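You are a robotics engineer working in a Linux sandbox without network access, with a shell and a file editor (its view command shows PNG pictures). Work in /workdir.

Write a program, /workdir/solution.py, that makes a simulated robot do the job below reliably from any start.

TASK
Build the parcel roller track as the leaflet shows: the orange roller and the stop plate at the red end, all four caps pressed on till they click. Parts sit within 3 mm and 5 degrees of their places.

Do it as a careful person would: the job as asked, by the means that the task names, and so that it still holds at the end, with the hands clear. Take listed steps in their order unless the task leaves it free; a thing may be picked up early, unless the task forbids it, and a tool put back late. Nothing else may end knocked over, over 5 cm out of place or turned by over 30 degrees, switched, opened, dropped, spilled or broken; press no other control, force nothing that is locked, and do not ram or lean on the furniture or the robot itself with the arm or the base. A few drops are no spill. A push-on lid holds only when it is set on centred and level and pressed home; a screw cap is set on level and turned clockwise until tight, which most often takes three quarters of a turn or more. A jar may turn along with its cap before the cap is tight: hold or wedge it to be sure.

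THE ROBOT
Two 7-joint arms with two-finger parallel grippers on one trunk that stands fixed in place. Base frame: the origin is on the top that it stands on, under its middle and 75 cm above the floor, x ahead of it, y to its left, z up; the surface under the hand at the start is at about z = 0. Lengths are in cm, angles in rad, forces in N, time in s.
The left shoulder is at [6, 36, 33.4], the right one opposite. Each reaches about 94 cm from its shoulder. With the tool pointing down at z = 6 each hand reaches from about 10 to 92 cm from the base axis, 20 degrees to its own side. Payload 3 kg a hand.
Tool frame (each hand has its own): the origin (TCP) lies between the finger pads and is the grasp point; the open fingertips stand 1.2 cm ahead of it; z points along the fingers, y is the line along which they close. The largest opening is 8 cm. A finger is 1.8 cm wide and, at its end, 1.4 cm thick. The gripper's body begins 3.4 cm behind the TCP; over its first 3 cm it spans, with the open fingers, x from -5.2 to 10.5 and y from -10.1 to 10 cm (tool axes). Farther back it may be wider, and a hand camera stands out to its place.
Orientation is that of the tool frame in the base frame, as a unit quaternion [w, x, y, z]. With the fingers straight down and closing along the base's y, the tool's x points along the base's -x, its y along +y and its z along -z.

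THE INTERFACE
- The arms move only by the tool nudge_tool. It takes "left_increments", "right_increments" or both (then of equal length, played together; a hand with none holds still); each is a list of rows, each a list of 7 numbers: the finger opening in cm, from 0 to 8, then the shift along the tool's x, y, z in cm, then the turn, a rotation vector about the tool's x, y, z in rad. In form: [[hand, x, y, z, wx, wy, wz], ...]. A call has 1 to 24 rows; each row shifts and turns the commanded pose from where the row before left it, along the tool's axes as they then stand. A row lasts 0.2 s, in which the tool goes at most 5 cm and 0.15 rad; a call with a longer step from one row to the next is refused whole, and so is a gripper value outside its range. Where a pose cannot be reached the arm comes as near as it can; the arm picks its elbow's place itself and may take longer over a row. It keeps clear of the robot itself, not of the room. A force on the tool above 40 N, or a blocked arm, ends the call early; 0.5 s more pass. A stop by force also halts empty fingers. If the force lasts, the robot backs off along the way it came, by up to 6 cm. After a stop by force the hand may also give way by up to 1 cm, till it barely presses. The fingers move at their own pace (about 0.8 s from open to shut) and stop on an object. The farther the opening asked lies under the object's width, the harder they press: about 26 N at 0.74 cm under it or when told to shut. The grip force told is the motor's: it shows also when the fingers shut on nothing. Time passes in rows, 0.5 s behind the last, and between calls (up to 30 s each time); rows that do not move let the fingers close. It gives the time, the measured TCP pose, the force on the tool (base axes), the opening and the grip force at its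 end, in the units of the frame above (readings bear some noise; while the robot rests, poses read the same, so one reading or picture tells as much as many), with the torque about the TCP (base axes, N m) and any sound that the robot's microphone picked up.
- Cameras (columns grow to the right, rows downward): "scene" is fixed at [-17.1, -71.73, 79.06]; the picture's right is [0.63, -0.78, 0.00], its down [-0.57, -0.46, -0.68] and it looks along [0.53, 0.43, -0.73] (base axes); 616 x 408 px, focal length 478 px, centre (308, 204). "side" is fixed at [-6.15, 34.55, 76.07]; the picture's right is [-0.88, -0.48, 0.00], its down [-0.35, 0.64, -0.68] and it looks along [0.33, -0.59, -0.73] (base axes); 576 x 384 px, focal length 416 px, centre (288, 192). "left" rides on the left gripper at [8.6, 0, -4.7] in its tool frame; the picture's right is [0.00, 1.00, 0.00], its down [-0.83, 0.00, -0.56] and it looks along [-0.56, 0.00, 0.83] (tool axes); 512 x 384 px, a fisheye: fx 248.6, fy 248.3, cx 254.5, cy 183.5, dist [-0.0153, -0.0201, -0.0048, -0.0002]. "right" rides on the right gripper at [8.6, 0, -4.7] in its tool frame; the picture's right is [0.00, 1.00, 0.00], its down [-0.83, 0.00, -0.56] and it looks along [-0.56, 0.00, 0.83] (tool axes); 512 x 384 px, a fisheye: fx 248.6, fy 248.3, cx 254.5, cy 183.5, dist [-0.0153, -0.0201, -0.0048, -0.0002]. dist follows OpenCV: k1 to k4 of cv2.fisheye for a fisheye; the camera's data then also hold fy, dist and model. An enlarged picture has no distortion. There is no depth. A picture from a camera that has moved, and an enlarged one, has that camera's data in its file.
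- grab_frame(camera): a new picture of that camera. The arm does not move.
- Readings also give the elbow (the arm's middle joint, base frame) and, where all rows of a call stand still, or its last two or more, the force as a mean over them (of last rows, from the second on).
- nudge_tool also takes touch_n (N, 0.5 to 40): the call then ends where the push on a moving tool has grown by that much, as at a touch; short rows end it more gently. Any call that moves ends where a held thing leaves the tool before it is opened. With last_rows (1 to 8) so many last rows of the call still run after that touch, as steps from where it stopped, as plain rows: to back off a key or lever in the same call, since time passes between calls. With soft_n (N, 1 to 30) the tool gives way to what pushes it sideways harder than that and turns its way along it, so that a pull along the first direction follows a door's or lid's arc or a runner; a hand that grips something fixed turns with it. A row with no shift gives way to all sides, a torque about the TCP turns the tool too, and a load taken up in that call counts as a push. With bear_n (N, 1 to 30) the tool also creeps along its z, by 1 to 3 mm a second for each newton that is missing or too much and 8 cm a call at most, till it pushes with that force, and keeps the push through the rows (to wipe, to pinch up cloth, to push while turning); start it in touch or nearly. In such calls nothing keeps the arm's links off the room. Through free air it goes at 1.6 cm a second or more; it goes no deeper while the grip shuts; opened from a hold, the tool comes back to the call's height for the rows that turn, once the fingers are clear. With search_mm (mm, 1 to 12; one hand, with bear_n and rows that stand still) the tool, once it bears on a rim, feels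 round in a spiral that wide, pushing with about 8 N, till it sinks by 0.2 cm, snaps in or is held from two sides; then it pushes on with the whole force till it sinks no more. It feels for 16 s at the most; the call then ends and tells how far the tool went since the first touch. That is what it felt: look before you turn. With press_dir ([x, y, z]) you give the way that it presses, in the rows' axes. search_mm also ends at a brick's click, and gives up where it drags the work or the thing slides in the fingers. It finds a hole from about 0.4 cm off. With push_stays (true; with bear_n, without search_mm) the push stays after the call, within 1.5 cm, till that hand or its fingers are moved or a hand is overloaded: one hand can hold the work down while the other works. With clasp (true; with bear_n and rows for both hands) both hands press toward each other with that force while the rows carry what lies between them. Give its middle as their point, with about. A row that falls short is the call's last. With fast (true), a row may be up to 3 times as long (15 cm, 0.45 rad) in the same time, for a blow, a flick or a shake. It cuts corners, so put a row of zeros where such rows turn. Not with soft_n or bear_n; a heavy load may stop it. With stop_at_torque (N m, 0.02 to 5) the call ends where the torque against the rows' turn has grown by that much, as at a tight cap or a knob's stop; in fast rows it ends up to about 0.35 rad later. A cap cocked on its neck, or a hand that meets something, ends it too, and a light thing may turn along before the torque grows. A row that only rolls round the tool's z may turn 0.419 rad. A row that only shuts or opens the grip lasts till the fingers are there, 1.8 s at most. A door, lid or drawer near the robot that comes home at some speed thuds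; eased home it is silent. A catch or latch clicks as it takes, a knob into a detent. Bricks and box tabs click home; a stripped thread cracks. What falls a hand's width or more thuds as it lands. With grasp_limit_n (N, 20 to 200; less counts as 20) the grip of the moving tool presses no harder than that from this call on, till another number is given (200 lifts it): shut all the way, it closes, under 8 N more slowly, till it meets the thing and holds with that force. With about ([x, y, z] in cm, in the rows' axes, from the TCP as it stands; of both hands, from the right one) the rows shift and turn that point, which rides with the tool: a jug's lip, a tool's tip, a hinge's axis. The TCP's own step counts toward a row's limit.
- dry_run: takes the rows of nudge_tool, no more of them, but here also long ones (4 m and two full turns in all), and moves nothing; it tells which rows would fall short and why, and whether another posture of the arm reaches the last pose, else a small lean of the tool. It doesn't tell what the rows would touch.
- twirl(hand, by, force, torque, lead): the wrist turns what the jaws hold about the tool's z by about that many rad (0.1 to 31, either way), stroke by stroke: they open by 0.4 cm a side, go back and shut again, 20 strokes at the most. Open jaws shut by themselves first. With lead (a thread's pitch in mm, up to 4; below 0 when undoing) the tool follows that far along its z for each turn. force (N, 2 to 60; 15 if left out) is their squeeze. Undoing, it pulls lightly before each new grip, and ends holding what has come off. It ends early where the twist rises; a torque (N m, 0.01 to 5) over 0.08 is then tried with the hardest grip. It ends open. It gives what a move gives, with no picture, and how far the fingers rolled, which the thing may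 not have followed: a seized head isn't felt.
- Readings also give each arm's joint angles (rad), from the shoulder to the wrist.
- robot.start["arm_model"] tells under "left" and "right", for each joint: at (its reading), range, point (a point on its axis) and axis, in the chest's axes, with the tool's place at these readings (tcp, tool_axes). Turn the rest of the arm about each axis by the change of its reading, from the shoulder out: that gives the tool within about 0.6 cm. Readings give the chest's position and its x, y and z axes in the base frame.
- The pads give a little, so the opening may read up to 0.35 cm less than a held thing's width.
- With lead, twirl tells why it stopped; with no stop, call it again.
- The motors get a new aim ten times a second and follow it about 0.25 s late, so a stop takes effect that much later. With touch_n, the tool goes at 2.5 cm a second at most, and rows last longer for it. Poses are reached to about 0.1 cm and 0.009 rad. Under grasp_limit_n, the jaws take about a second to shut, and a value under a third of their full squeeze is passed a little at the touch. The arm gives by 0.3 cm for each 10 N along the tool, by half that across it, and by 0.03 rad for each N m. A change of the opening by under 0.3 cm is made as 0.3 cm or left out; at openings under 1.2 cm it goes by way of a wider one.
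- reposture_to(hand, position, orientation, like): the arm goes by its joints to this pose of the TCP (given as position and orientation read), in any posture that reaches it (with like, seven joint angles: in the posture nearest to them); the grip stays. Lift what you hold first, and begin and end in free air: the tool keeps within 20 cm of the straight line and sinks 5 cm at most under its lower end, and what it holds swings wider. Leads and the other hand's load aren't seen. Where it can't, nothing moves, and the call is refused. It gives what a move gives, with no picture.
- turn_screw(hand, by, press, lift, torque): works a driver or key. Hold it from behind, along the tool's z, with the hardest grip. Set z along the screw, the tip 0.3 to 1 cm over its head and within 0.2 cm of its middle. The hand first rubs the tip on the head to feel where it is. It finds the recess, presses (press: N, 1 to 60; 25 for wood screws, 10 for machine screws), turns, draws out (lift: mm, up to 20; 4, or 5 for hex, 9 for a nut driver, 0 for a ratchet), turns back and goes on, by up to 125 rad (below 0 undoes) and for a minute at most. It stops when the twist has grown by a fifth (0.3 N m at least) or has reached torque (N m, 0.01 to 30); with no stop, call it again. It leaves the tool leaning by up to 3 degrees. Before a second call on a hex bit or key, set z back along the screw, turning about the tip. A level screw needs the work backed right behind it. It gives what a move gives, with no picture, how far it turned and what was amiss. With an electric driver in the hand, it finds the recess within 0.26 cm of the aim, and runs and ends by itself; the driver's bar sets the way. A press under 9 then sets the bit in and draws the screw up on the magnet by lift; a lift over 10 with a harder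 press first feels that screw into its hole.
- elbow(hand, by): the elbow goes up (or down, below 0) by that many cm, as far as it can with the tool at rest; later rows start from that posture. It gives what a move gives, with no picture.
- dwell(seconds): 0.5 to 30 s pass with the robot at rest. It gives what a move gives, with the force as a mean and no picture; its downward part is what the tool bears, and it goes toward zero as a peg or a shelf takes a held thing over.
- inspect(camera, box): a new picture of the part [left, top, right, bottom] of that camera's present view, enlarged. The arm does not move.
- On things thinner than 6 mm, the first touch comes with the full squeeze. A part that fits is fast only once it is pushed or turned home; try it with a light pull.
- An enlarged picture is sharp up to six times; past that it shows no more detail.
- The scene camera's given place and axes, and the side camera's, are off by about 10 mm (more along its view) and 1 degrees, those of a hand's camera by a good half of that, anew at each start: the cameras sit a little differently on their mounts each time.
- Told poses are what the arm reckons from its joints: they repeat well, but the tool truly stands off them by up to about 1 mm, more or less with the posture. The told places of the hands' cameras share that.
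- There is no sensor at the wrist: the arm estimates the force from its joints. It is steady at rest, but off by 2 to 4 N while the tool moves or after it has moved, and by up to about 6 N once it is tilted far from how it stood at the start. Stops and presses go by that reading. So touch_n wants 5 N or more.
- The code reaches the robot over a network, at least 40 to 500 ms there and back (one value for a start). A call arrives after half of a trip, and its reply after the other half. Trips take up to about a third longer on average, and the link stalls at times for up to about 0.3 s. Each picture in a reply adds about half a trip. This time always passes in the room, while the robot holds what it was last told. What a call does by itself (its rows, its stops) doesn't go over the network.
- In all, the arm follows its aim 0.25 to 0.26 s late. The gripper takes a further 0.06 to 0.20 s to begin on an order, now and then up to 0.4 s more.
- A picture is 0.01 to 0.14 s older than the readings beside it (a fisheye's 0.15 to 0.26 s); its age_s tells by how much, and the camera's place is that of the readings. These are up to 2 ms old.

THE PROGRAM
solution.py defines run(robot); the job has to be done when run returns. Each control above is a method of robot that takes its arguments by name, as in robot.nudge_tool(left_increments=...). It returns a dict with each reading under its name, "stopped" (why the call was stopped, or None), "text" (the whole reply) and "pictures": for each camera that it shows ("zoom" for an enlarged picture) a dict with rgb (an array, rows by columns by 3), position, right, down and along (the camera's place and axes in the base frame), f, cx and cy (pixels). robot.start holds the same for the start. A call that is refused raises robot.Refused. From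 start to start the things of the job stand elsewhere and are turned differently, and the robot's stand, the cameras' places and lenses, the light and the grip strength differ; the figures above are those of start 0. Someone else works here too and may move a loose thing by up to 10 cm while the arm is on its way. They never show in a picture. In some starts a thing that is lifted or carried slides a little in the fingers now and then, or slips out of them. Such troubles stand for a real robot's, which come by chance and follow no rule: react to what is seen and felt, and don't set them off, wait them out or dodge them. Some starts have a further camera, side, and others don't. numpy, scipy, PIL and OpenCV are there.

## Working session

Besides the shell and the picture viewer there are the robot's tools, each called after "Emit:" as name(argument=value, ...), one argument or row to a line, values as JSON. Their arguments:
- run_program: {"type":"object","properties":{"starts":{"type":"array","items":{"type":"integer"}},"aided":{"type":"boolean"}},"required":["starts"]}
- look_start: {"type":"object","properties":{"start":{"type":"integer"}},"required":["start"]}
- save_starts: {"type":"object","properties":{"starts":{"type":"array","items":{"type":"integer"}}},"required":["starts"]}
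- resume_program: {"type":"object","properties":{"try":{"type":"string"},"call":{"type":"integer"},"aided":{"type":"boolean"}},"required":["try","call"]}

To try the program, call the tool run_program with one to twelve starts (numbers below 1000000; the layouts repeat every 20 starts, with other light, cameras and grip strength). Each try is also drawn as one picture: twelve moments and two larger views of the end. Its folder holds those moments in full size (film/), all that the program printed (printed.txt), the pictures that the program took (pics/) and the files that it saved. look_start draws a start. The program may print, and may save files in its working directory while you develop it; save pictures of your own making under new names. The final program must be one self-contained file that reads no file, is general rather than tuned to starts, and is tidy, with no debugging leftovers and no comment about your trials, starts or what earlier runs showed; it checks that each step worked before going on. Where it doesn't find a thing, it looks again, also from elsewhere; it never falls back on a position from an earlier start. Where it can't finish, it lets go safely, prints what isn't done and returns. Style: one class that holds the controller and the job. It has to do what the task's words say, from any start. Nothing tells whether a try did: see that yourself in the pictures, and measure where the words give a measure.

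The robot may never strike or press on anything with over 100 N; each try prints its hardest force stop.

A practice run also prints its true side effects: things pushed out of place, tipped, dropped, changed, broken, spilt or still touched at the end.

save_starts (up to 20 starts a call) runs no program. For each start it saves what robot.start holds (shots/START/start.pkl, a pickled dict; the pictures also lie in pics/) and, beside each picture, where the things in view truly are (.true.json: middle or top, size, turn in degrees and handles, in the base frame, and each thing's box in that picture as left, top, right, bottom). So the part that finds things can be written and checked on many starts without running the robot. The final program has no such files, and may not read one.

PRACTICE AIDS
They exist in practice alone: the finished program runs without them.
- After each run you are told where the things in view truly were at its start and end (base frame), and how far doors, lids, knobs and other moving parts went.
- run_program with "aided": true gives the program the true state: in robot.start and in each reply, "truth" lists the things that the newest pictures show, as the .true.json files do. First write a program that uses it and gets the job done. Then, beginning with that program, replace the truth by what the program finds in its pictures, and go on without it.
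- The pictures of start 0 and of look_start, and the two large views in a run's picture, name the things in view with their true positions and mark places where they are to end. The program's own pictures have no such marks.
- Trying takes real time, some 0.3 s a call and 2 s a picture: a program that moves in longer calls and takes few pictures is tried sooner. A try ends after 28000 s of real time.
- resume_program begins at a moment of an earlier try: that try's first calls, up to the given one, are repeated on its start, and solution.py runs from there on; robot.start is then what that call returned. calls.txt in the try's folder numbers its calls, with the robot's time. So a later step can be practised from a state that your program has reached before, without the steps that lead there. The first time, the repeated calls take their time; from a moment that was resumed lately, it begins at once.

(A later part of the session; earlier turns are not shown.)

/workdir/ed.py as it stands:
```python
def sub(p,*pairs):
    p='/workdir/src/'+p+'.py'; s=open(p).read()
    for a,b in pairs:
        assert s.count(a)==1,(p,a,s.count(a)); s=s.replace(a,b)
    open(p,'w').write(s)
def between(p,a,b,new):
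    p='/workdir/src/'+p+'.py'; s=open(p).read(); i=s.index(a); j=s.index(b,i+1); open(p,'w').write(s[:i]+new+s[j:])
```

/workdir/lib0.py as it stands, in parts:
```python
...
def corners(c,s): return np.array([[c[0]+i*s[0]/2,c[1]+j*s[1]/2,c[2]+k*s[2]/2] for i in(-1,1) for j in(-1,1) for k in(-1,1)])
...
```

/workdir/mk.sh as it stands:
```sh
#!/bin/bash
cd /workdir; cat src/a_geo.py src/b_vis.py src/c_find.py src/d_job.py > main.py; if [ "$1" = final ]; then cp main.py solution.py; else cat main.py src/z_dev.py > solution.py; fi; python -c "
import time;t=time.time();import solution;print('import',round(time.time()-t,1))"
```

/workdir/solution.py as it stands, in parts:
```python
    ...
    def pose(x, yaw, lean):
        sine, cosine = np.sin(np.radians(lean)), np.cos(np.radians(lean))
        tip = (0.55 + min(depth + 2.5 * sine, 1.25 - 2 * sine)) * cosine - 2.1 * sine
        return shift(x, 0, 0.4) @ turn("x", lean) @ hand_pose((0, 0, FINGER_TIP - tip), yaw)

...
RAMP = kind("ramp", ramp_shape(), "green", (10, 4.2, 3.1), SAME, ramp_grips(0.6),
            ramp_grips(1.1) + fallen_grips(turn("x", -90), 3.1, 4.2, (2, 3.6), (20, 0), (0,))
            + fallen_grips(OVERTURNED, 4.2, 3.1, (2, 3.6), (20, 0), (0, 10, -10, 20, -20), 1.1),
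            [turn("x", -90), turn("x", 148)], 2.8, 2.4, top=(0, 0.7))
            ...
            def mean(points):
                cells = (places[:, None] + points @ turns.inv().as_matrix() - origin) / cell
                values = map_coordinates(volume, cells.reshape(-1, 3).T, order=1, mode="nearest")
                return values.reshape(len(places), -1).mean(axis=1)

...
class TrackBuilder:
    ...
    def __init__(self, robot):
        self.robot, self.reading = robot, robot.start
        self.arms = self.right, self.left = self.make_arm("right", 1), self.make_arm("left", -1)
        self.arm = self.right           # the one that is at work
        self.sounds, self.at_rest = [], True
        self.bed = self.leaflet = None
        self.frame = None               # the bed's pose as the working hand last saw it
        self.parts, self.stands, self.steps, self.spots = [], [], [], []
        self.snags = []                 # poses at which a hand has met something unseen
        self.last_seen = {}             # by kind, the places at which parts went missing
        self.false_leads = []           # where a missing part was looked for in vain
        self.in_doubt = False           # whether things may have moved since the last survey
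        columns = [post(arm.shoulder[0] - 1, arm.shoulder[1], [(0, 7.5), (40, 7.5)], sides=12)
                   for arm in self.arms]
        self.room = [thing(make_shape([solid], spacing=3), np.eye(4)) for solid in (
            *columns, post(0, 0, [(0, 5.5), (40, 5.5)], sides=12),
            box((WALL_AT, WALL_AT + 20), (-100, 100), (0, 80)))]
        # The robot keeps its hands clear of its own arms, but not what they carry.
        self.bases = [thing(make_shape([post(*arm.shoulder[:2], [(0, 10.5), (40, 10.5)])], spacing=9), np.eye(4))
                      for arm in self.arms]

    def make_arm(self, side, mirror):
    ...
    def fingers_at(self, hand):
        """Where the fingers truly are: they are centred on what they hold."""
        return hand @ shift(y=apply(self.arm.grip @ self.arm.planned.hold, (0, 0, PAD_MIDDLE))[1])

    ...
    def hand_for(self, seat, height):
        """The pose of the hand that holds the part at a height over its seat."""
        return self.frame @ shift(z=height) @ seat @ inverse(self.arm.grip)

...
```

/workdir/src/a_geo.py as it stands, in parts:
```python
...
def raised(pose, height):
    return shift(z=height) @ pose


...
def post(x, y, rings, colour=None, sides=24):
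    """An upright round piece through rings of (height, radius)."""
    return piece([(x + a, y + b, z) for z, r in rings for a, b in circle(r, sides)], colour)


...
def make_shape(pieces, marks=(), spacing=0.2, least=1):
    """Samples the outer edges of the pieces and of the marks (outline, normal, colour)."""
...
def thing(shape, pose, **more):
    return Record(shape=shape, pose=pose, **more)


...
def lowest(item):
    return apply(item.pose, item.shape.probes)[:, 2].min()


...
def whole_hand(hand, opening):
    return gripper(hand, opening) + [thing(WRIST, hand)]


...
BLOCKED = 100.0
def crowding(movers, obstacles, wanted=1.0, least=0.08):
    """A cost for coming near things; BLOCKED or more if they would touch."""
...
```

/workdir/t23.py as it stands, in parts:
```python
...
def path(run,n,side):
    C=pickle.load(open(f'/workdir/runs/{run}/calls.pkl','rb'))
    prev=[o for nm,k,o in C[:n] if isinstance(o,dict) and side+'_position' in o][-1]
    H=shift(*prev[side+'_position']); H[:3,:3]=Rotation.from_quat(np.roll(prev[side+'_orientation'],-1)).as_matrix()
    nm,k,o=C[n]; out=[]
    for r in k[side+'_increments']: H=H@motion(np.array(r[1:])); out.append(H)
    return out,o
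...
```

```bash
cd /workdir && sed -n 420,800p src/d_job.py
```

```text
                             (0.4, 0.4, 0.04, 0.002, 0.002, 0.04))
                         for way in (END_FOR_END if part_kind is RAMP else SAME)),
                        key=lambda found: found.support)
            if found.support > 0.6:
                fits.append(found)
        for found in sorted(fits, key=lambda found: -found.support):
            part = thing(part_kind.shape, self.on_board(part_kind, found.pose), kind=part_kind, stray=False)
            if self.missing(part_kind) and self.has_room(part):
                self.parts.append(part)

    def look_round(self, item):
        """Enlarged views of a thing from three sides."""
        middle, size = place_of(item.pose), item.shape.radius
        self.use(self.left if middle[1] > 8 else self.right)
        self.arm.jaws = 8.0
        outline = apply(item.pose, item.shape.bounds.corners)
        outline += 2.0 * np.sign(outline - middle)
        views = []
        for x, y in ((7, 0), (-2, 7), (-2, -7)):
            goals = [self.viewpoint(apply(shift(*middle[:2], 20 + size / 3) @ turn("z", yaw), (x, y, 0)), yaw)
                     for yaw in self.arm.mirror * np.array([0, 40, 80, -40, 120])]
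            for goal in goals:
                if strain(self.arm, goal) < 2 and self.has_way_to(goal):
                    self.travel(goal)
                    views.append(self.close_up(outline))
                    break
        return views

    def find_fallen(self, views, part_kind):
        """Looks for a part that may lie anywhere and in any way; tells whether it was found."""
        others = self.visible_things() + self.room
        reach = int(part_kind.shape.radius + 4)
        areas = [area_round(place, reach + 8) for place in self.last_seen.get(part_kind.name, [])[-2:]]
        leads = (lead for area in areas[::-1] + [SEARCH_AREA]
                 for lead in likely_poses(views, part_kind, others, area, self.false_leads))
        fresh = (lead for lead in leads if all(gap(lead, old)[0] > 3 for old in self.false_leads))
        for rough in islice(fresh, 3):
            near = self.look_round(thing(part_kind.shape, rough))
            guesses = likely_poses(near, part_kind, others, area_round(place_of(rough), reach))[:12]
            if part_kind is CAP:        # its colour does not tell how it is turned
                guesses += [shift(*place_of(pose)) @ way for pose in guesses[:1] for way in TUMBLED]
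            guesses += [self.bed.pose @ step.seat for step in self.open_steps()
                        if step.kind is part_kind and gap(self.bed.pose @ step.seat, rough)[0] < 3]
            for found in fit_freely(near, part_kind, guesses, others):
                part = thing(part_kind.shape, levelled(part_kind, found.pose), kind=part_kind, stray=True)
                flat = self.on_board(part_kind, part.pose)
                if part_kind is RAMP and part.pose[2, 2] > 0.998 and -0.2 < part.pose[2, 3] - flat[2, 3] < 0.6:
                    part.pose = flat
                if found.support > 0.6 and self.has_room(part):
                    self.parts.append(part)
                    return True
            self.false_leads.append(rough)
        if next(fresh, None) is None:
            self.false_leads.clear()
        return False

    def still_there(self, views, part):
        found = fit(best_views(views, place_of(part.pose), 2), [part], self.visible_things(part),
                    (0.12, 0.12, 0.1, 0.004, 0.004, 0.008))
        off = misfit(part.kind, found.pose, part.pose).max()
        if among(part, self.built()):
            return found.merit >= 0 and off < 0.7
        return found.support > 0.7 and off < 0.8

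    def find_missing(self, views):
        """Searches for the parts whose places are not known, if need be from further places."""
        for more in ([], OUTER_POSES):
            if any(map(self.missing, KINDS)):
                self.use(self.right)
                views += self.look_over([pose for pose in more if self.has_way_to(pose)])
            for part_kind in KINDS:
                while self.missing(part_kind) and self.find_fallen(views, part_kind):
                    pass

    def survey(self):
        """Looks over the board, checks every part's place, and searches for those not there.

        The loose parts come first, as a fallen one may hide built ones. Pins hold the long parts,
        and a guide bar holds everything under it.
        """
        self.use(self.right)
        views = self.look_over(SURVEY_POSES)
        self.locate_track(best_views(views, place_of(self.bed.pose), 1), [])
        for part in self.parts:
            if not among(part, self.built()) and not self.still_there(views, part):
                self.forget(part)
        self.find_missing(views)
        covered = any(part.kind is BAR for part in self.built())
        undone = [step for step in self.steps if step.part is not None and step.kind not in LONG
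                  and (step.kind is CAP or not covered) and not self.still_there(views, step.part)]
        for step in undone:
            self.forget(step.part)
            step.part = None
        if undone:
            self.find_missing(views)
        self.in_doubt = False

    def locate_track(self, views, guides):
        """Checks where the track is; returns the bed's pose as the bed and the guides show it."""
        track = [self.bed, *self.built()]
        others = self.visible_things(*track)
        still, moved = (fit(views[:1], track, others, (size, size, 0.02, 3e-4, 3e-4, size / 20))
                        for size in (0.08, 0.6))
        if max(still.support, moved.support) < 0.5:
            raise RuntimeError("the track is not where it was")
        found = moved if moved.support > still.support + 0.05 else still
        if misfit(BED, found.pose, self.bed.pose).max() > 0.2:
            for item in track:
                item.pose = found.move @ item.pose
        body = [self.bed, *guides]
        found = fit(views, body, self.visible_things(*body), (0.07, 0.07, 0.02, 3e-4, 3e-4, 0.003))
        return found.pose if found.support > 0.5 else self.bed.pose

    def locate_held(self):
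        """Measures how the held part lies in the fingers; returns the views that it took."""
        arm, part = self.arm, self.held
        views = [self.look(AHEAD if part.kind in LONG else WIDE)]
        self.check_grip(arm.planned)
        others = self.visible_things(part)
        nominal = inverse(arm.planned.hold)
        pads = self.hand @ shift(z=PAD_MIDDLE) @ turn("y", -arm.planned.pitch)
        starts, lean = [part.pose], 0.001   # the pads line up with all but the ramp
        if part.kind is RAMP:
            starts, lean = [part.pose, self.hand @ inverse(arm.planned.take)], 0.08
        spreads = np.outer((0.5, 1, 3), (0.25, 0.06, 0.25, lean, 0.05, 0.006))
        narrow = np.array([0.1, 0.04, 0.1, lean / 5, 0.02, 0.004])
        if part.kind is PLATE:              # seen edge on, it tells little about its pitch
            spreads[:, 4] = narrow[4] = 0.01
        rough = [fit(views, [thing(part.shape, start)], others, spread, pads)
                 for spread, start in product(spreads, starts)]
        found = clear_best(rough)
        if found.support < 0.6:
            raise RuntimeError("the part is not seen in the fingers")
        seen = apply(found.pose, found.matches.points)
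        ahead = project(views[0], seen)[:, 1]
        ends = [ahead < ahead.min() + 60, ahead > ahead.max() - 60]
        views += [self.close_up(seen[end]) for end in ([slice(None)] if part.kind is CAP else ends)]
        fine = clear_best([fit(views, [thing(part.shape, start.pose)], others, narrow, pads)
                           for start in [found] + rough * (part.kind is PLATE)])
        change = step_of(inverse(self.hand @ nominal) @ (fine if fine.support > 0.55 else found).pose)
        change[3:] *= part.kind.turns_that_show
        arm.grip = nominal @ motion(change)
        part.pose = self.hand @ arm.grip
        return views

    def fingers_at(self, hand):
        """Where the fingers truly are: they are centred on what they hold."""
        return hand @ shift(y=apply(self.arm.grip @ self.arm.planned.hold, (0, 0, PAD_MIDDLE))[1])

    # ---- choosing an arm and a grip

    def ways_to_take(self, arm, parts, grip):
        ways = []
        for part in parts:
            obstacles = self.obstacles(floor=0.0 if lowest(part) < BOARD_TOP / 2 else BOARD_TOP)
            for twin in part.kind.twins:
                hand = part.pose @ twin @ grip.take
                if not points_down(hand):
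                    continue
                cost = grip.cost + strain(arm, hand) + 3 * abs(hand[2, 1])
                cost += 4 * sum(np.less(gap(hand, snag), (1.5, 0.5)).all() for snag in self.snags)
                for room in JAW_ROOMS if strain(arm, hand) < 8 else ():
                    crowded = crowding(whole_hand(hand, grip.span + room), obstacles)
                    if crowded < BLOCKED:
                        ways.append(Record(cost=cost + crowded, arm=arm, grip=grip, hand=hand,
                                           part=part, twin=twin, opening=grip.span + room))
                        break
                    cost += 1
        return cheapest(ways, 3)

    def ways_to_put(self, arm, parts, goals, grip):
        part_kind, ways = parts[0].kind, []
        obstacles = self.obstacles(parts[0] if len(parts) == 1 else None)
        for goal, twin in product(goals, part_kind.twins):
            hand = goal @ twin @ grip.hold
            if not points_down(hand):
                continue
            cost = strain(arm, hand) + strain(arm, raised(hand, part_kind.entry)) + 3 * abs(hand[2, 1])
            heights = {0, part_kind.drop * self.on_track(goal)}
            for height in sorted(heights) if cost < 12 else ():
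                crowded = crowding(whole_hand(raised(hand, height), grip.width + LET_GO), obstacles)
                if crowded < BLOCKED:
                    ways.append(Record(cost=cost + crowded, arm=arm, grip=grip,
                                       hand=raised(hand, height), pose=goal @ twin))
                    break
                cost += 2
        return cheapest(ways, 4)

    def plans(self, parts, goals, grips):
        """Ways to take one of the parts and put it at one of the goals, the best first."""
        found = []
        for arm, grip in product(self.arms, grips):
            takes = self.ways_to_take(arm, parts, grip)
            for take, put in product(takes, self.ways_to_put(arm, parts, goals, grip) if takes else ()):
                cost = take.cost + put.cost + 0.3 * gap(take.hand, put.hand)[1] + (arm is not self.arm)
                found.append(Record(cost=cost, take=take, put=put, meeting=None))
        return cheapest(found)

    def way_through(self, part, take, above, goal, grip):
        """The poses through which the working hand takes a part and carries it to a goal."""
        there = self.routes(self.arm, self.hand, above)
        on = self.routes(self.arm, take, goal, part, inverse(grip.hold))
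        return [*there[0], take, *on[0]] if there and on else None

    def workable_plan(self, parts, goals, grips):
        """The best plan for which an arm has a free way."""
        refused = []
        for plan in self.plans(parts, goals, grips):
            take, put = plan.take, plan.put
            if len(refused) > 16:
                break
            if any(way.arm is other.arm and np.less(gap(way.hand, other.hand), (0.4, 0.04)).all()
                   for way in (take, put) for other in refused):
                continue
            self.use(take.arm)
            over = raised(put.hand, take.part.kind.entry + 1.3)
            way = self.way_through(take.part, take.hand, raised(take.hand, 6), over, take.grip)
            if way and self.in_reach([*way, put.hand]):
                return plan
            refused.append(put if way and self.in_reach(way[:7]) else take)
        return None

    def mark_out_spots(self):
        """Notes the stretch of board that the long parts lie on as room for setting parts down."""
        places = np.array([place_of(part.pose) for part in self.parts if part.kind in LONG])
        if len(places):
            x, low, high = np.median(places[:, 0]), places[:, 1].min(), places[:, 1].max()
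            ys = sorted(np.arange(low, high + 1, 1.3), key=lambda y: abs(y - low - 5))
            self.spots = [shift(x + ahead, y, self.board_level) for ahead in (0, 4, -4) for y in ys]

    def spots_for(self, part, tilts=(0,)):
        """Lists of poses, one for each free spot, in which a part may be set down."""
        others = self.visible_things(part)
        angles = (0, 180) if part.kind in LONG else (0, 180, 90, 270)
        ways = [turn("z", angle) @ turn("y", tilt)
                for angle in angles[::2 - (part.kind is RAMP)] for tilt in tilts]
        for spot in self.spots:
            poses = [raised(spot @ way, 0.4 * (way[2, 2] < 1) - lowest(thing(part.shape, way))) for way in ways]
            poses = [pose for pose in poses if crowding([thing(part.shape, pose)], others, 2.2, 2.0) < BLOCKED]
            if poses:
                yield poses

    def leads_on(self, part, pose, goal):
        """Whether a part could go straight to its goal if it stood at the given pose."""
        with supposing(part, pose):
            return bool(self.plans([part], [goal], part.kind.grips))

    def usable_grips(self, part, grips):
        """Those of the grips with which a hand can take a part as it lies, the best first."""
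        takes = cheapest(way for arm, grip in product(self.arms, grips)
                         for way in self.ways_to_take(arm, [part], grip))
        return list({id(way.grip): way.grip for way in takes}.values())

    def plan_regrip(self, part, goal):
        """A plan that sets a part down where it can be taken as its seat needs it."""
        grips = self.usable_grips(part, part.kind.grips + part.kind.spare_grips)
        for poses in islice(self.spots_for(part), 8 if grips else 0):
            if self.plans([part], poses, grips):
                poses = [pose for pose in poses if self.leads_on(part, pose, goal)]
                plan = self.workable_plan([part], poses, grips)
                if plan is not None:
                    return plan
        return None

    def plan_righting(self, cap):
        """A plan that turns a cap as far upright as the hand can, to let it tip further on a free spot."""
        for grips in (CAP.grips + CAP.spare_grips, ball_grips(cap.pose, self.bed.pose)):
            grips = self.usable_grips(cap, grips)[:16]
            for tilt in (0, 20, 34, 90, 112, 150) if grips else ():
                for poses in islice(self.spots_for(cap, {tilt, -tilt}), 2):
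                    plan = self.workable_plan([cap], poses, grips)
                    if plan is not None:
                        return plan
        return None

    def handovers(self, giver, part, goals):
        """Ways for one hand to take a part and for the other to take it over."""
        taker, pairs, plans = self.other(giver), [], []
        takes = [way for grip in part.kind.spare_grips for way in self.ways_to_take(giver, [part], grip)]
        puts = [way for grip in part.kind.grips if takes and np.allclose(grip.take, grip.hold)
                for way in self.ways_to_put(taker, [part], goals, grip)]
        for take, put, twin in product(cheapest(takes, 10), cheapest(puts, 14), part.kind.twins[:2]):
            giving, taking = take.grip.hold, twin @ put.grip.hold
            cost = take.cost + put.cost + put.grip.cost + max(crowding(
                whole_hand(giving @ shift(z=-first), take.grip.width + HANDOVER_ROOM),
                whole_hand(taking @ shift(z=-second), put.grip.width + HANDOVER_ROOM), 1.5, 0.6)
                for first, second in ((0, 0), (3, 0), (0, 3)))
            if cost < BLOCKED:
                pairs.append(Record(cost=cost, take=take, put=put, taking=taking))
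        for pair in cheapest(pairs, 24):
            plans += cheapest((Record(take=pair.take, put=pair.put, taking=pair.taking, meeting=pose,
                                      cost=pair.cost + awkwardness(giver, pose @ pair.take.grip.hold)
                                      + awkwardness(taker, pose @ pair.taking)) for pose in MEETINGS), 3)
        return cheapest(plans, 30)

    def plan_handover(self, part, goals):
        """The best handover for which both arms have a free way."""
        for plan in cheapest(plan for giver in self.arms for plan in self.handovers(giver, part, goals)):
            take, put, taking = plan.take, plan.put, plan.meeting @ plan.taking
            self.use(take.arm)
            self.use(put.arm)
            second = self.way_through(part, taking, taking @ shift(z=-6),
                                      raised(put.hand, part.kind.entry + 1.3), put.grip)
            if not second or not self.in_reach([*second, put.hand]):
                continue
            self.use(take.arm)
            first = self.way_through(part, take.hand, raised(take.hand, 6),
                                     plan.meeting @ take.grip.hold, take.grip)
            if first and self.in_reach(first, second[:7]):
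                return plan
        return None

    def plan_for(self, parts, goal):
        """A plan that brings one of the parts to its goal, or at least nearer to it."""
        plan = self.workable_plan(parts, [goal], parts[0].kind.grips)
        for part in parts:
            if part.kind is CAP:
                plan = plan or self.plan_righting(part)
            elif part.kind is not PLATE:        # the plate does not stand by itself
                plan = plan or self.plan_regrip(part, goal)
        for part in parts:
            for goals in [[goal], *islice(self.spots_for(part), 2)]:
                if plan is None and part.stray and part.kind is not CAP:
                    plan = self.plan_handover(part, goals)
        return plan

    def on_track(self, pose):
        return depth_in(BED.shape.bounds, apply(inverse(self.bed.pose), [place_of(pose)]))[0] < 1

    # ---- handling a part

    def holds(self, grip):
        return grip.width - 0.45 < self.opening < grip.span + 0.3

    def check_grip(self, grip):
        if not self.holds(grip):
            raise RuntimeError("the part is not between the fingers")

    def close_on(self, part, grip):
        self.set_jaws(0)
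        self.check_grip(grip)
        arm = self.arm
        arm.held, arm.planned, arm.grip = part, grip, shift(y=arm.aside) @ inverse(grip.hold)

    def pick(self, way):
        """Takes a part after a last look at it; tells whether it still lay as planned for."""
        part = way.part
        self.arm.jaws = way.opening
        self.travel(raised(way.hand, 6))
        view = self.look(AHEAD if part.kind in LONG else WIDE)
        found = fit([view], [part], self.visible_things(part), (0.3, 0.3, 0.04, 0.003, 0.003, 0.02))
        if found.support < 0.6:
            raise RuntimeError("the part is no longer where it was")
        change = step_of(inverse(part.pose) @ found.pose)
        change[3:] *= part.kind.turns_that_show
        part.pose = part.pose @ motion(change)
        if np.linalg.norm(change[:3]) > 0.6:
            return False
        take = part.pose @ way.twin @ way.grip.take @ shift(y=-self.arm.aside)
        self.move((raised(take, 3.5), 1.5), touch_n=15)
        self.move((raised(take, 1), 0.5), (take, 0.3), touch_n=8)
        if gap(self.hand, take)[0] > 0.35:
            self.snags.append(way.hand)
            raise RuntimeError("the hand met something on its way down")
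        part.origin = part.pose
        self.false_leads.clear()
        self.close_on(part, way.grip)
        if not self.move((raised(self.hand, 2.5), 0.6), touch_n=17):
            raise RuntimeError("the part could not be lifted")
        return True

    def hand_over(self, plan):
        """Passes the held part to the other hand."""
        giver, taker, part = self.arm, plan.put.arm, self.held
        self.move((raised(self.hand, 4), 1.0))
        with suppress(RuntimeError):
            self.locate_held()
        self.travel(plan.meeting @ plan.take.grip.hold)
        self.check_grip(giver.planned)
        goal = part.pose @ plan.taking
        self.arm, taker.jaws = taker, plan.put.grip.width + HANDOVER_ROOM
```

```bash
cd /workdir && sed -n 800,1164p src/d_job.py; sed -n 186,192p src/a_geo.py
```

```text
        self.arm, taker.jaws = taker, plan.put.grip.width + HANDOVER_ROOM
        self.travel(goal @ shift(z=-6))
        try:
            if not self.move((goal, 0.6), touch_n=12):
                raise RuntimeError("the other hand met the part too early")
            self.close_on(part, plan.put.grip)
            giver.held, self.arm = None, giver
        finally:                        # the hand that does not keep the part backs off
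            self.set_jaws(self.opening + HANDOVER_ROOM)
            self.move((self.hand @ shift(z=-6), 1.0))
        self.use(taker)

    def hand_for(self, seat, height):
        """The pose of the hand that holds the part at a height over its seat."""
        return self.frame @ shift(z=height) @ seat @ inverse(self.arm.grip)

    def ends_over(self, seat):
        """How high the two ends of the held part are over their places."""
        ends = np.outer((-1, 1), (self.held.kind.block[0] / 2, 0, 0))
        return apply(inverse(self.frame) @ self.held.pose, ends)[:, 2] - apply(seat, ends)[:, 2]

    def height_over(self, seat):
        return self.ends_over(seat).mean()

    def release_height(self, seat, most):
        """How far over its seat the held part must stay for the fingers to keep clear."""
        obstacles, opening = self.obstacles(self.held), self.arm.planned.width + LET_GO - 0.1
        for height in np.arange(0, most + 0.05, 0.1):
            if crowding(whole_hand(self.fingers_at(self.hand_for(seat, height)), opening), obstacles) < BLOCKED:
                return height
        raise RuntimeError("the part lies badly in the fingers")

    def align(self, seat, height):
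        """Brings the held part exactly over its seat."""
        for _ in range(5):
            if not self.move((self.hand_for(seat, height), 0.6), touch_n=15):
                raise RuntimeError("the part could not be brought over its seat")
            off = misfit(self.held.kind, self.held.pose, self.frame @ shift(z=height) @ seat)
            if max(off[:2]) < 0.07 and off[2] < 0.2:
                return

    def lower(self, seat, *legs, touch=8):
        """Lowers the held part toward its seat; each leg is a height over it and a pace."""
        return self.move(*[(self.hand_for(seat, height), pace) for height, pace in legs], touch_n=touch)

    def thread(self, seat):
        """Slides the aligned rail or bar down its pins; tells whether both pins went in."""
        entry = self.held.kind.entry
        self.lower(seat, (entry - 0.85, 0.15), touch=12)
        self.locate_held()
        if self.ends_over(seat).max() > entry - 0.5:
            return False
        seat = shift(y=0.06 * np.sign(seat[1, 3])) @ seat       # leaves more room between the rows
        for touch in (9, 12, 15):
            legs = [(0.6, 0.4)] * int(self.height_over(seat) > 1) + [(-0.1, 0.15)]
            if self.lower(seat, *legs, touch=touch) or self.height_over(seat) < 0.6:
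                break
            self.locate_held()
        return self.height_over(seat) < entry - 0.6

    def slot_in(self, seat):
        """Lowers the aligned part into its slots; tells whether it got there."""
        entry = self.held.kind.entry
        stop = self.release_height(seat, entry - 0.3)
        legs = (max(stop, 0.5), 0.3), (stop or -0.15, 0.15)
        if not self.lower(seat, *legs) and max(stop + 0.2, 0.6) < self.height_over(seat) < 1.1:
            self.lower(seat, *legs, touch=14)       # it rests on the bevels of the slots
        self.locate_held()
        return self.ends_over(seat).max() < min(max(stop + 0.4, 0.6), entry - 0.15)

    def bear_down(self, force, **options):
        down = self.hand[:3, :3].T @ -self.frame[:3, 2]
        self.nudge([REST] * 4, bear_n=force, press_dir=list(map(float, down)), **options)

    def clicked(self):
        return bool(self.sounds) and self.sounds[-1] != "pop"

    def put_on_pin(self, seat):
        """Sets the held cap on its pin and presses, if the fingers have room to follow it."""
        self.sounds.clear()
        stop = self.release_height(seat, 0.7)
        for touch in (6, 8):
            if self.lower(seat, (stop, 0.2), touch=touch) or self.height_over(seat) < 0.8:
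                break
        if self.height_over(seat) > 0.85:
            return False
        for force in (14, 22):
            if stop == 0 and not self.clicked():
                self.bear_down(force, search_mm=3)
        return True

    def press_from_above(self, part_kind, goal):
        """Presses on a part in its seat with the shut finger tips; tells how high it stands."""
        self.set_jaws(0)
        slope = self.hand[2, 0]
        tip = np.array([-0.9 * np.sign(slope) * (abs(slope) > 0.1), self.arm.aside, FINGER_TIP])
        top = apply(goal, part_kind.top)
        contact = shift(*(top - apply(self.hand, tip))) @ self.hand
        self.move((raised(contact, 3.5), 1.5))
        self.move((raised(contact, 0.8), 0.3), (raised(contact, -0.6), 0.15), touch_n=7)
        for force in (18, 26, 34) if part_kind is CAP else ():
            self.bear_down(force)
            if self.clicked():
                break
        height = apply(self.hand, tip)[2] - top[2]
        self.move((raised(self.hand, 2), 0.8), (raised(self.hand, 4), 2.0))
        return height

    def let_go(self):
        """Opens as far as there is room, and lifts the hand away."""
        fingers, obstacles = self.fingers_at(self.hand), self.obstacles(self.held, floor=-9)
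        rooms = [room for room in (1.5, 1.0) if all(
            crowding(gripper(raised(fingers, height), self.opening + room), obstacles, 0.5, 0.3) < BLOCKED
            for height in (0, 2, 4))]
        self.arm.held = None
        self.set_jaws(self.opening + max(rooms, default=LET_GO))
        self.move((raised(self.hand, 2.5), 0.8), (raised(self.hand, 5), 2.0))

    def beside(self, pose, distance):
        """The pose shifted along its fingers' line, first toward the middle of the track."""
        inward = np.sign(pose[:3, 1] @ (place_of(self.bed.pose) - place_of(pose))) or 1.0
        way = np.r_[pose[:2, 1], 0] * inward * distance
        return [shift(*way) @ pose, shift(*-way) @ pose]

    def seated(self, part, goal):
        """Looks from two places whether a part sits in its seat, and feels for it if in doubt."""
        window = AHEAD if part.kind in LONG else WIDE
        views, start = [self.look(window)], self.hand
        for pose in self.beside(raised(start, 2), 7):
            if self.free_for(pose):
                self.move((pose, 3.0))
                views.append(self.look(window))
                break
        others = self.visible_things(part)
        home, astray = (fit(views, [thing(part.shape, goal)], others, np.repeat(sizes, 3))
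                        for sizes in ((0.05, 0.004), (0.5, 0.07)))
        found = astray if astray.merit > home.merit + 0.08 * abs(home.merit) + 3 else home
        if found.support > 0.7 and misfit(part.kind, found.pose, goal).max() < 0.3:
            return True
        self.move((start, 3.0))
        return abs(self.press_from_above(part.kind, goal)) < 0.3

    def lookout(self, over):
        """A pose near the one over a seat from which the held part does not hide the pin."""
        if self.held.kind is CAP:
            return shift(*-1.8 * over[:2, 0] / np.linalg.norm(over[:2, 0])) @ over
        return self.beside(over, 2.2)[0] if self.held.kind in LONG else over

    def draw_out(self, seat, height):
        """Lifts the held part off its seat, its low end first so that it does not jam."""
        legs = [(self.hand_for(seat, level), 0.3) for level in (self.ends_over(seat).max(), height)]
        if self.held.kind not in LONG:
            self.move(*legs)
        elif not self.move(*legs, touch_n=12):
            raise RuntimeError("the part has jammed on a pin")

    def place(self, goal):
        """Carries the held part to its seat and leaves it there."""
        part, long = self.held, self.held.kind in LONG
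        insert = self.put_on_pin if part.kind is CAP else self.thread if long else self.slot_in
        guides = [item for item in self.built() if item.kind is RAIL and insert == self.slot_in]
        seat = inverse(self.bed.pose) @ goal
        over = part.kind.entry + 1.3
        self.travel(self.lookout(raised(goal @ self.arm.planned.hold, over)))
        lengthwise = 0.0
        for sideways in (0, 0, 0.1, -0.1, 0, 0.2, -0.2):
            views = self.locate_held()
            if part.kind is CAP:
                views.append(self.close_up(apply(self.bed.pose @ seat, [(0, 0, -0.8), (0, 0, 0.4)])))
            self.frame = self.locate_track(views, guides)
            aim = seat @ shift(lengthwise, sideways)
            self.align(aim, part.kind.entry + 0.45)
            if insert(aim):
                break
            rear, front = self.ends_over(aim)
            if guides and abs(front - rear) > 0.2 and max(front, rear) > part.kind.entry - 0.8:
                lengthwise += 0.12 * np.sign(rear - front)      # away from the end that caught
            elif not guides and sideways:
                lengthwise = -lengthwise or 0.12
            self.draw_out(aim, over)
            if part.kind is CAP:
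                self.move((self.lookout(self.hand), 1.0))
        else:
            raise RuntimeError("the part does not go into its seat")
        if part.kind is not RAMP:
            self.arm.aside += 0.4 * ((inverse(self.hand) @ self.fingers_at(self.hand))[1, 3] - self.arm.aside)
        self.let_go()
        part.pose = goal = self.frame @ seat
        if part.kind is CAP and not self.clicked():
            self.press_from_above(CAP, goal)
        if not self.seated(part, goal) or (part.kind is CAP and not self.clicked()):
            raise RuntimeError("the part is not in its seat")

    def press_home(self, part, goal):
        """Presses on a part that has dropped into its seat; tells whether it is home then."""
        grips = [grip for grip in part.kind.grips if np.allclose(grip.take, grip.hold)]
        ways = [way for arm, grip in product(self.arms, cheapest(grips, 12))
                for way in self.ways_to_put(arm, [part], [goal], grip)]
        for way in cheapest(ways, 12):
            above = shift(*(apply(goal, part.kind.top) + 5 * UP - place_of(way.hand))) @ way.hand
            self.use(way.arm)
            if self.has_way_to(above):
                self.travel(above)
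                self.sounds.clear()
                self.frame = self.bed.pose
                return abs(self.press_from_above(part.kind, goal)) < 0.3
        return False

    def set_down(self, pose):
        """Leaves the held part at a pose outside its seat."""
        part, self.frame = self.held, np.eye(4)
        self.travel(self.hand_for(pose, 4))
        with suppress(RuntimeError):
            self.locate_held()
        self.check_grip(self.arm.planned)
        self.align(pose, 2)
        self.lower(pose, (0.5, 0.3), (-0.2, 0.15), touch=6)
        self.let_go()
        part.pose, part.stray = pose, False
        if pose[2, 2] < 0.99 or part.origin[2, 2] < 0.99:
            self.forget(part)

    def push_aside(self, part):
        """Pushes a part that lies too near another thing to be taken; tells whether it did."""
        obstacles, caps, ways = self.obstacles(part), self.loose(CAP), []
        for direction, distance, starts in pushes(part):
            with supposing(part, shift(*distance * direction) @ part.pose):
                if crowding([part], self.visible_things(part, *caps) + self.room, 0.3, -0.2) >= BLOCKED:
                    continue
                cost = min(3, crowding([part], caps)) - 0.5 * distance      # a cap gives way
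                cost += 12 * (not self.usable_grips(part, part.kind.grips + part.kind.spare_grips))
            for start in starts:
                end = shift(*(distance + RUN_UP) * direction) @ start
                crowded = crowding(whole_hand(start, 0), [part, *obstacles]) + crowding(whole_hand(end, 0), obstacles)
                ways += [Record(cost=cost + crowded + strain(arm, start), arm=arm, start=start, end=end)
                         for arm in self.arms if crowded < BLOCKED]
        for way in cheapest(ways, 12):
            above = raised(way.start, 6)
            self.use(way.arm)
            self.arm.jaws = 0.0
            if self.has_way_to(above) and self.in_reach([above, way.start, way.end]):
                self.travel(above)
                self.move((raised(way.start, 2), 1.0), (way.start, 0.3), touch_n=10)
                if gap(self.hand, way.start)[0] < 0.5:
                    self.move((way.end, 0.3), touch_n=12)
                self.move((raised(self.hand, 6), 1.5))
                self.forget(part)
                return True
        return False

    def put_away(self):
        """Sets the held part down where it came from or on a free spot, if it can."""
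        part, arm = self.held, self.arm
        if not self.move((raised(self.hand, 2), 0.6), touch_n=14):
            return
        for poses in [[part.origin], *islice(self.spots_for(part), 3)]:
            for way in self.ways_to_put(arm, [part], poses, arm.planned):
                if self.has_way_to(raised(way.hand, 4)):
                    self.set_down(way.pose)
                    return

    def lower_here(self):
        """Lets the held part down on what is under it."""
        self.move((raised(self.hand, self.board_level - lowest(self.held)), 0.4), touch_n=7)
        self.let_go()

    def recover(self):
        """Empties the hands after a mishap, and lifts the working one clear."""
        self.in_doubt = True
        for arm in self.arms:
            if arm.held is not None:
                with suppress(RuntimeError):
                    self.use(arm)
                self.arm = arm
                for way_to_empty in (self.put_away, self.lower_here):
                    with suppress(RuntimeError):
                        if arm.held is not None:
                            self.set_jaws(0)
                            self.check_grip(arm.planned)
                            way_to_empty()
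                arm.held = None
        if self.arm.jaws == 0:
            self.set_jaws(self.opening + LET_GO)
        self.move((raised(self.hand, 4), 1.0), touch_n=20)

    # ---- the steps

    def attempt(self, step):
        """Works toward a step; returns the part if it is in its seat afterwards."""
        goal = self.bed.pose @ step.seat
        parts = self.loose(step.kind)
        if not parts:
            raise RuntimeError("the part was not found")
        strays = [part for part in parts if part.stray
                  and crowding([part], self.visible_things(part), 0.4, 0.3) >= BLOCKED]
        for part in strays:
            off = min((misfit(part.kind, part.pose @ twin, goal) for twin in part.kind.twins), key=max)
            if max(off[:2]) < 0.45 and off[2] < 1.2 and part.pose[2, 2] > 0.9:
                if (max(off) < 0.25 and part.kind is not CAP) or self.press_home(part, goal):
                    return part
        plan = (strays and self.plan_for(strays, goal)) or self.plan_for(parts, goal)
        if plan is None:
            if any(map(self.push_aside, parts)):
                return None
            for part in parts:
                self.forget(part)
            raise RuntimeError("there is no way to take the part")
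        part = plan.take.part
        try:
            if not self.pick(plan.take):
                return None
            if plan.meeting is not None:
                self.hand_over(plan)
            if gap(plan.put.pose, goal)[0] > 0.1:
                return self.set_down(plan.put.pose)
            self.place(plan.put.pose)
            return part
        except RuntimeError:
            self.forget(part)
            raise

    def do_step(self, step):
        """Tries a step until it is done, or until an earlier one turns out to be undone."""
        for _ in range(12):
            try:
                self.raise_elbow()
                if self.in_doubt or not self.loose(step.kind):
                    self.survey()
                if self.open_steps()[0] is not step:
                    return
                step.part = self.attempt(step)
                if step.part is not None:
                    step.part.pose = self.bed.pose @ step.seat
                    return
            except (RuntimeError, self.robot.Refused) as trouble:
                print(f"{step.kind.name}: {trouble}")
                self.recover()
        raise RuntimeError(f"a {step.kind.name} could not be put in its place")

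    def open_steps(self):
        return [step for step in self.steps if step.part is None]

    def build(self):
        try:
            self.set_up()
            for _ in range(2 * len(self.steps)):
                self.do_step(self.open_steps()[0])
                if not self.open_steps():
                    self.survey()
                if not self.open_steps():
                    break
        except (RuntimeError, self.robot.Refused) as trouble:
            print("Stopped:", trouble)
        for arm in self.arms:
            with suppress(RuntimeError, self.robot.Refused):
                self.arm = arm
                self.park()
        if self.steps and not self.open_steps():
            print("The track is built.")
        else:
            print("Not done:", ", ".join(step.kind.name for step in self.open_steps()) or "all steps")


def run(robot):
    TrackBuilder(robot).build()
                   radius=np.linalg.norm(high - low) / 2,
                   **{name: np.array(column) for name, column in zip(names, zip(*rows))})
    sparse = np.unique(np.round(shape.points / 0.4), axis=0, return_index=True)[1]
    shape.probes = np.vstack([corners, shape.points[sparse], *(solid.corners.mean(axis=0) for solid in pieces)])
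    return shape
```

```bash
cd /workdir && cat > /tmp/e.py <<'EOF'
import sys; sys.path.insert(0,'/workdir')
from ed import *
sub('a_geo',("""    shape.probes = np.vstack([corners, shape.points[sparse], *(solid.corners.mean(axis=0) for solid in pieces)])
""","""    middles = [solid.corners.mean(axis=0) for solid in pieces]
    shape.probes = np.vstack([corners, shape.points[sparse], *middles])
"""))
sub('d_job',
("""        self.bases = [thing(make_shape([post(*arm.shoulder[:2], [(0, 10.5), (40, 10.5)])], spacing=9), np.eye(4))
                      for arm in self.arms]
""","""        bases = [post(*arm.shoulder[:2], [(0, 10.5), (40, 10.5)]) for arm in self.arms]
        self.bases = [thing(make_shape([solid], spacing=9), np.eye(4)) for solid in bases]
"""),
("""                if part_kind is RAMP and part.pose[2, 2] > 0.998 and -0.2 < part.pose[2, 3] - flat[2, 3] < 0.6:
""","""                above = part.pose[2, 3] - flat[2, 3]
                if part_kind is RAMP and part.pose[2, 2] > 0.998 and -0.2 < above < 0.6:
"""),
("""            poses = [raised(spot @ way, 0.4 * (way[2, 2] < 1) - lowest(thing(part.shape, way))) for way in ways]
            poses = [pose for pose in poses if crowding([thing(part.shape, pose)], others, 2.2, 2.0) < BLOCKED]
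""","""            poses = [raised(spot @ way, 0.4 * (way[2, 2] < 1) - lowest(thing(part.shape, way)))
                     for way in ways]
            poses = [pose for pose in poses
                     if crowding([thing(part.shape, pose)], others, 2.2, 2.0) < BLOCKED]
"""),
("""            if crowding(whole_hand(self.fingers_at(self.hand_for(seat, height)), opening), obstacles) < BLOCKED:
""","""            fingers = self.fingers_at(self.hand_for(seat, height))
            if crowding(whole_hand(fingers, opening), obstacles) < BLOCKED:
"""),
("""                crowded = crowding(whole_hand(start, 0), [part, *obstacles]) + crowding(whole_hand(end, 0), obstacles)
""","""                crowded = (crowding(whole_hand(start, 0), [part, *obstacles])
                           + crowding(whole_hand(end, 0), obstacles))
"""))
EOF
python /tmp/e.py && awk 'length>110 {print FILENAME": "FNR": "length}' src/[a-d]_*.py; ./mk.sh final; cp -r src old/src_035; wc solution.py; cat src/a_geo.py | sed -n 1,140p
```

```text
import 0.7
  2103  12026 102993 solution.py
"""Builds the parcel roller track with both arms and their hand cameras.

Every part has a small model made of convex pieces. A part is found by its colour and then
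located by fitting the model's edges to the pictures. The same models serve to choose grips
and paths that keep the hand clear. Lengths are in cm and poses are 4 x 4 matrices.
"""
import re
from contextlib import contextmanager, suppress
from functools import lru_cache
from itertools import combinations, islice, product
from types import SimpleNamespace as Record

import cv2
import numpy as np
from scipy.ndimage import map_coordinates
from scipy.optimize import least_squares
from scipy.spatial import ConvexHull
from scipy.spatial.transform import Rotation


# ---------------------------------------------------------------------------------- poses

def motion(step):
    """The pose for a shift and a rotation vector, given as six numbers."""
    pose = np.eye(4)
    pose[:3, 3] = step[:3]
    pose[:3, :3] = Rotation.from_rotvec(step[3:6]).as_matrix()
    return pose


def step_of(pose):
    return np.r_[pose[:3, 3], Rotation.from_matrix(pose[:3, :3]).as_rotvec()]


def shift(x=0.0, y=0.0, z=0.0):
    pose = np.eye(4)
    pose[:3, 3] = x, y, z
    return pose


def turn(axis, degrees):
    return motion(np.r_[0, 0, 0, np.eye(3)["xyz".index(axis)] * np.radians(degrees)])


def inverse(pose):
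    return np.linalg.inv(pose)


def apply(pose, points):
    return np.asarray(points, float) @ pose[:3, :3].T + pose[:3, 3]


def place_of(pose):
    return pose[:3, 3].copy()


def heading(pose):
    """The direction of a pose's x axis seen from above, in degrees."""
    return np.degrees(np.arctan2(pose[1, 0], pose[0, 0]))


def gap(first, second):
    """The distance and the angle (rad) between two poses."""
    step = step_of(inverse(first) @ second)
    return np.linalg.norm(step[:3]), np.linalg.norm(step[3:])


def blend(first, second, share):
    """The pose that lies a share of the straight way from one pose to another."""
    return first @ motion(step_of(inverse(first) @ second) * share)


def raised(pose, height):
    return shift(z=height) @ pose


def hand_pose(point, yaw=0.0, pitch=0.0, roll=0.0):
    """A tool pose; with no angles the fingers point down and close along y."""
    return shift(*point) @ turn("z", yaw) @ turn("y", pitch) @ turn("x", roll) @ turn("y", 180)


def steps_along(poses):
    return [step_of(inverse(a) @ b) for a, b in zip(poses, poses[1:])]


def rows(arm, steps):
    """The argument of nudge_tool or dry_run that moves an arm by these steps."""
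    return {arm.side + "_increments": [[float(arm.jaws), *map(float, step)] for step in steps]}


def easiest_yaw(arm, hand):
    """The yaw at which the arm's last joint is in the middle of its range."""
    x, y, _ = place_of(hand) - arm.shoulder
    return np.degrees(np.arctan2(y, x)) + 45 * arm.mirror


def hand_angles(arm, hand):
    """Yaw, pitch and roll of a tool pose; the yaw runs through the range of the wrist."""
    yaw, pitch, roll = Rotation.from_matrix((hand @ turn("y", 180))[:3, :3]).as_euler("ZYX", degrees=True)
    middle = easiest_yaw(arm, hand)
    return np.array([middle + (yaw - middle + 180) % 360 - 180, pitch, roll])


def strain(arm, hand):
    """A cost for poses that fold the arm tightly, stretch it or twist its wrist far."""
    axis = hand[:3, 2]
    to_wrist = place_of(hand) - 21 * axis - arm.shoulder
    lengthwise = to_wrist @ axis
    span = np.hypot(np.linalg.norm(to_wrist - lengthwise * axis) - 8.8, lengthwise)
    twist = abs(hand_angles(arm, hand)[0] - easiest_yaw(arm, hand))
    folded = 0.3 * max(0.0, 24 - span) ** 2 + 4 * np.clip(22.6 - span, 0, 0.5)
    stretched = 0.02 * max(0.0, span - 60) ** 2 + 20 * (span > 71)
    return folded + stretched + (max(0.0, twist - 95) / 35) ** 2


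# --------------------------------------------------------------------------------- shapes

def piece(corners, colour=None):
    """A convex piece: its corners and the planes of its faces."""
    corners = np.array(corners, float)
    planes = ConvexHull(corners).equations
    _, distinct = np.unique(np.round(planes, 4) + 0.0, axis=0, return_index=True)
    return Record(corners=corners, planes=planes[distinct], colour=colour)


def box(xs, ys, zs, colour=None):
    return piece(list(product(xs, ys, zs)), colour)


def circle(radius, sides=24):
    angles = 2 * np.pi * (np.arange(sides) + 0.5) / sides
    radius = radius * (1 + np.pi ** 2 / (3 * sides ** 2))
    return np.c_[radius * np.cos(angles), radius * np.sin(angles)]


def post(x, y, rings, colour=None, sides=24):
    """An upright round piece through rings of (height, radius)."""
    return piece([(x + a, y + b, z) for z, r in rings for a, b in circle(r, sides)], colour)
```

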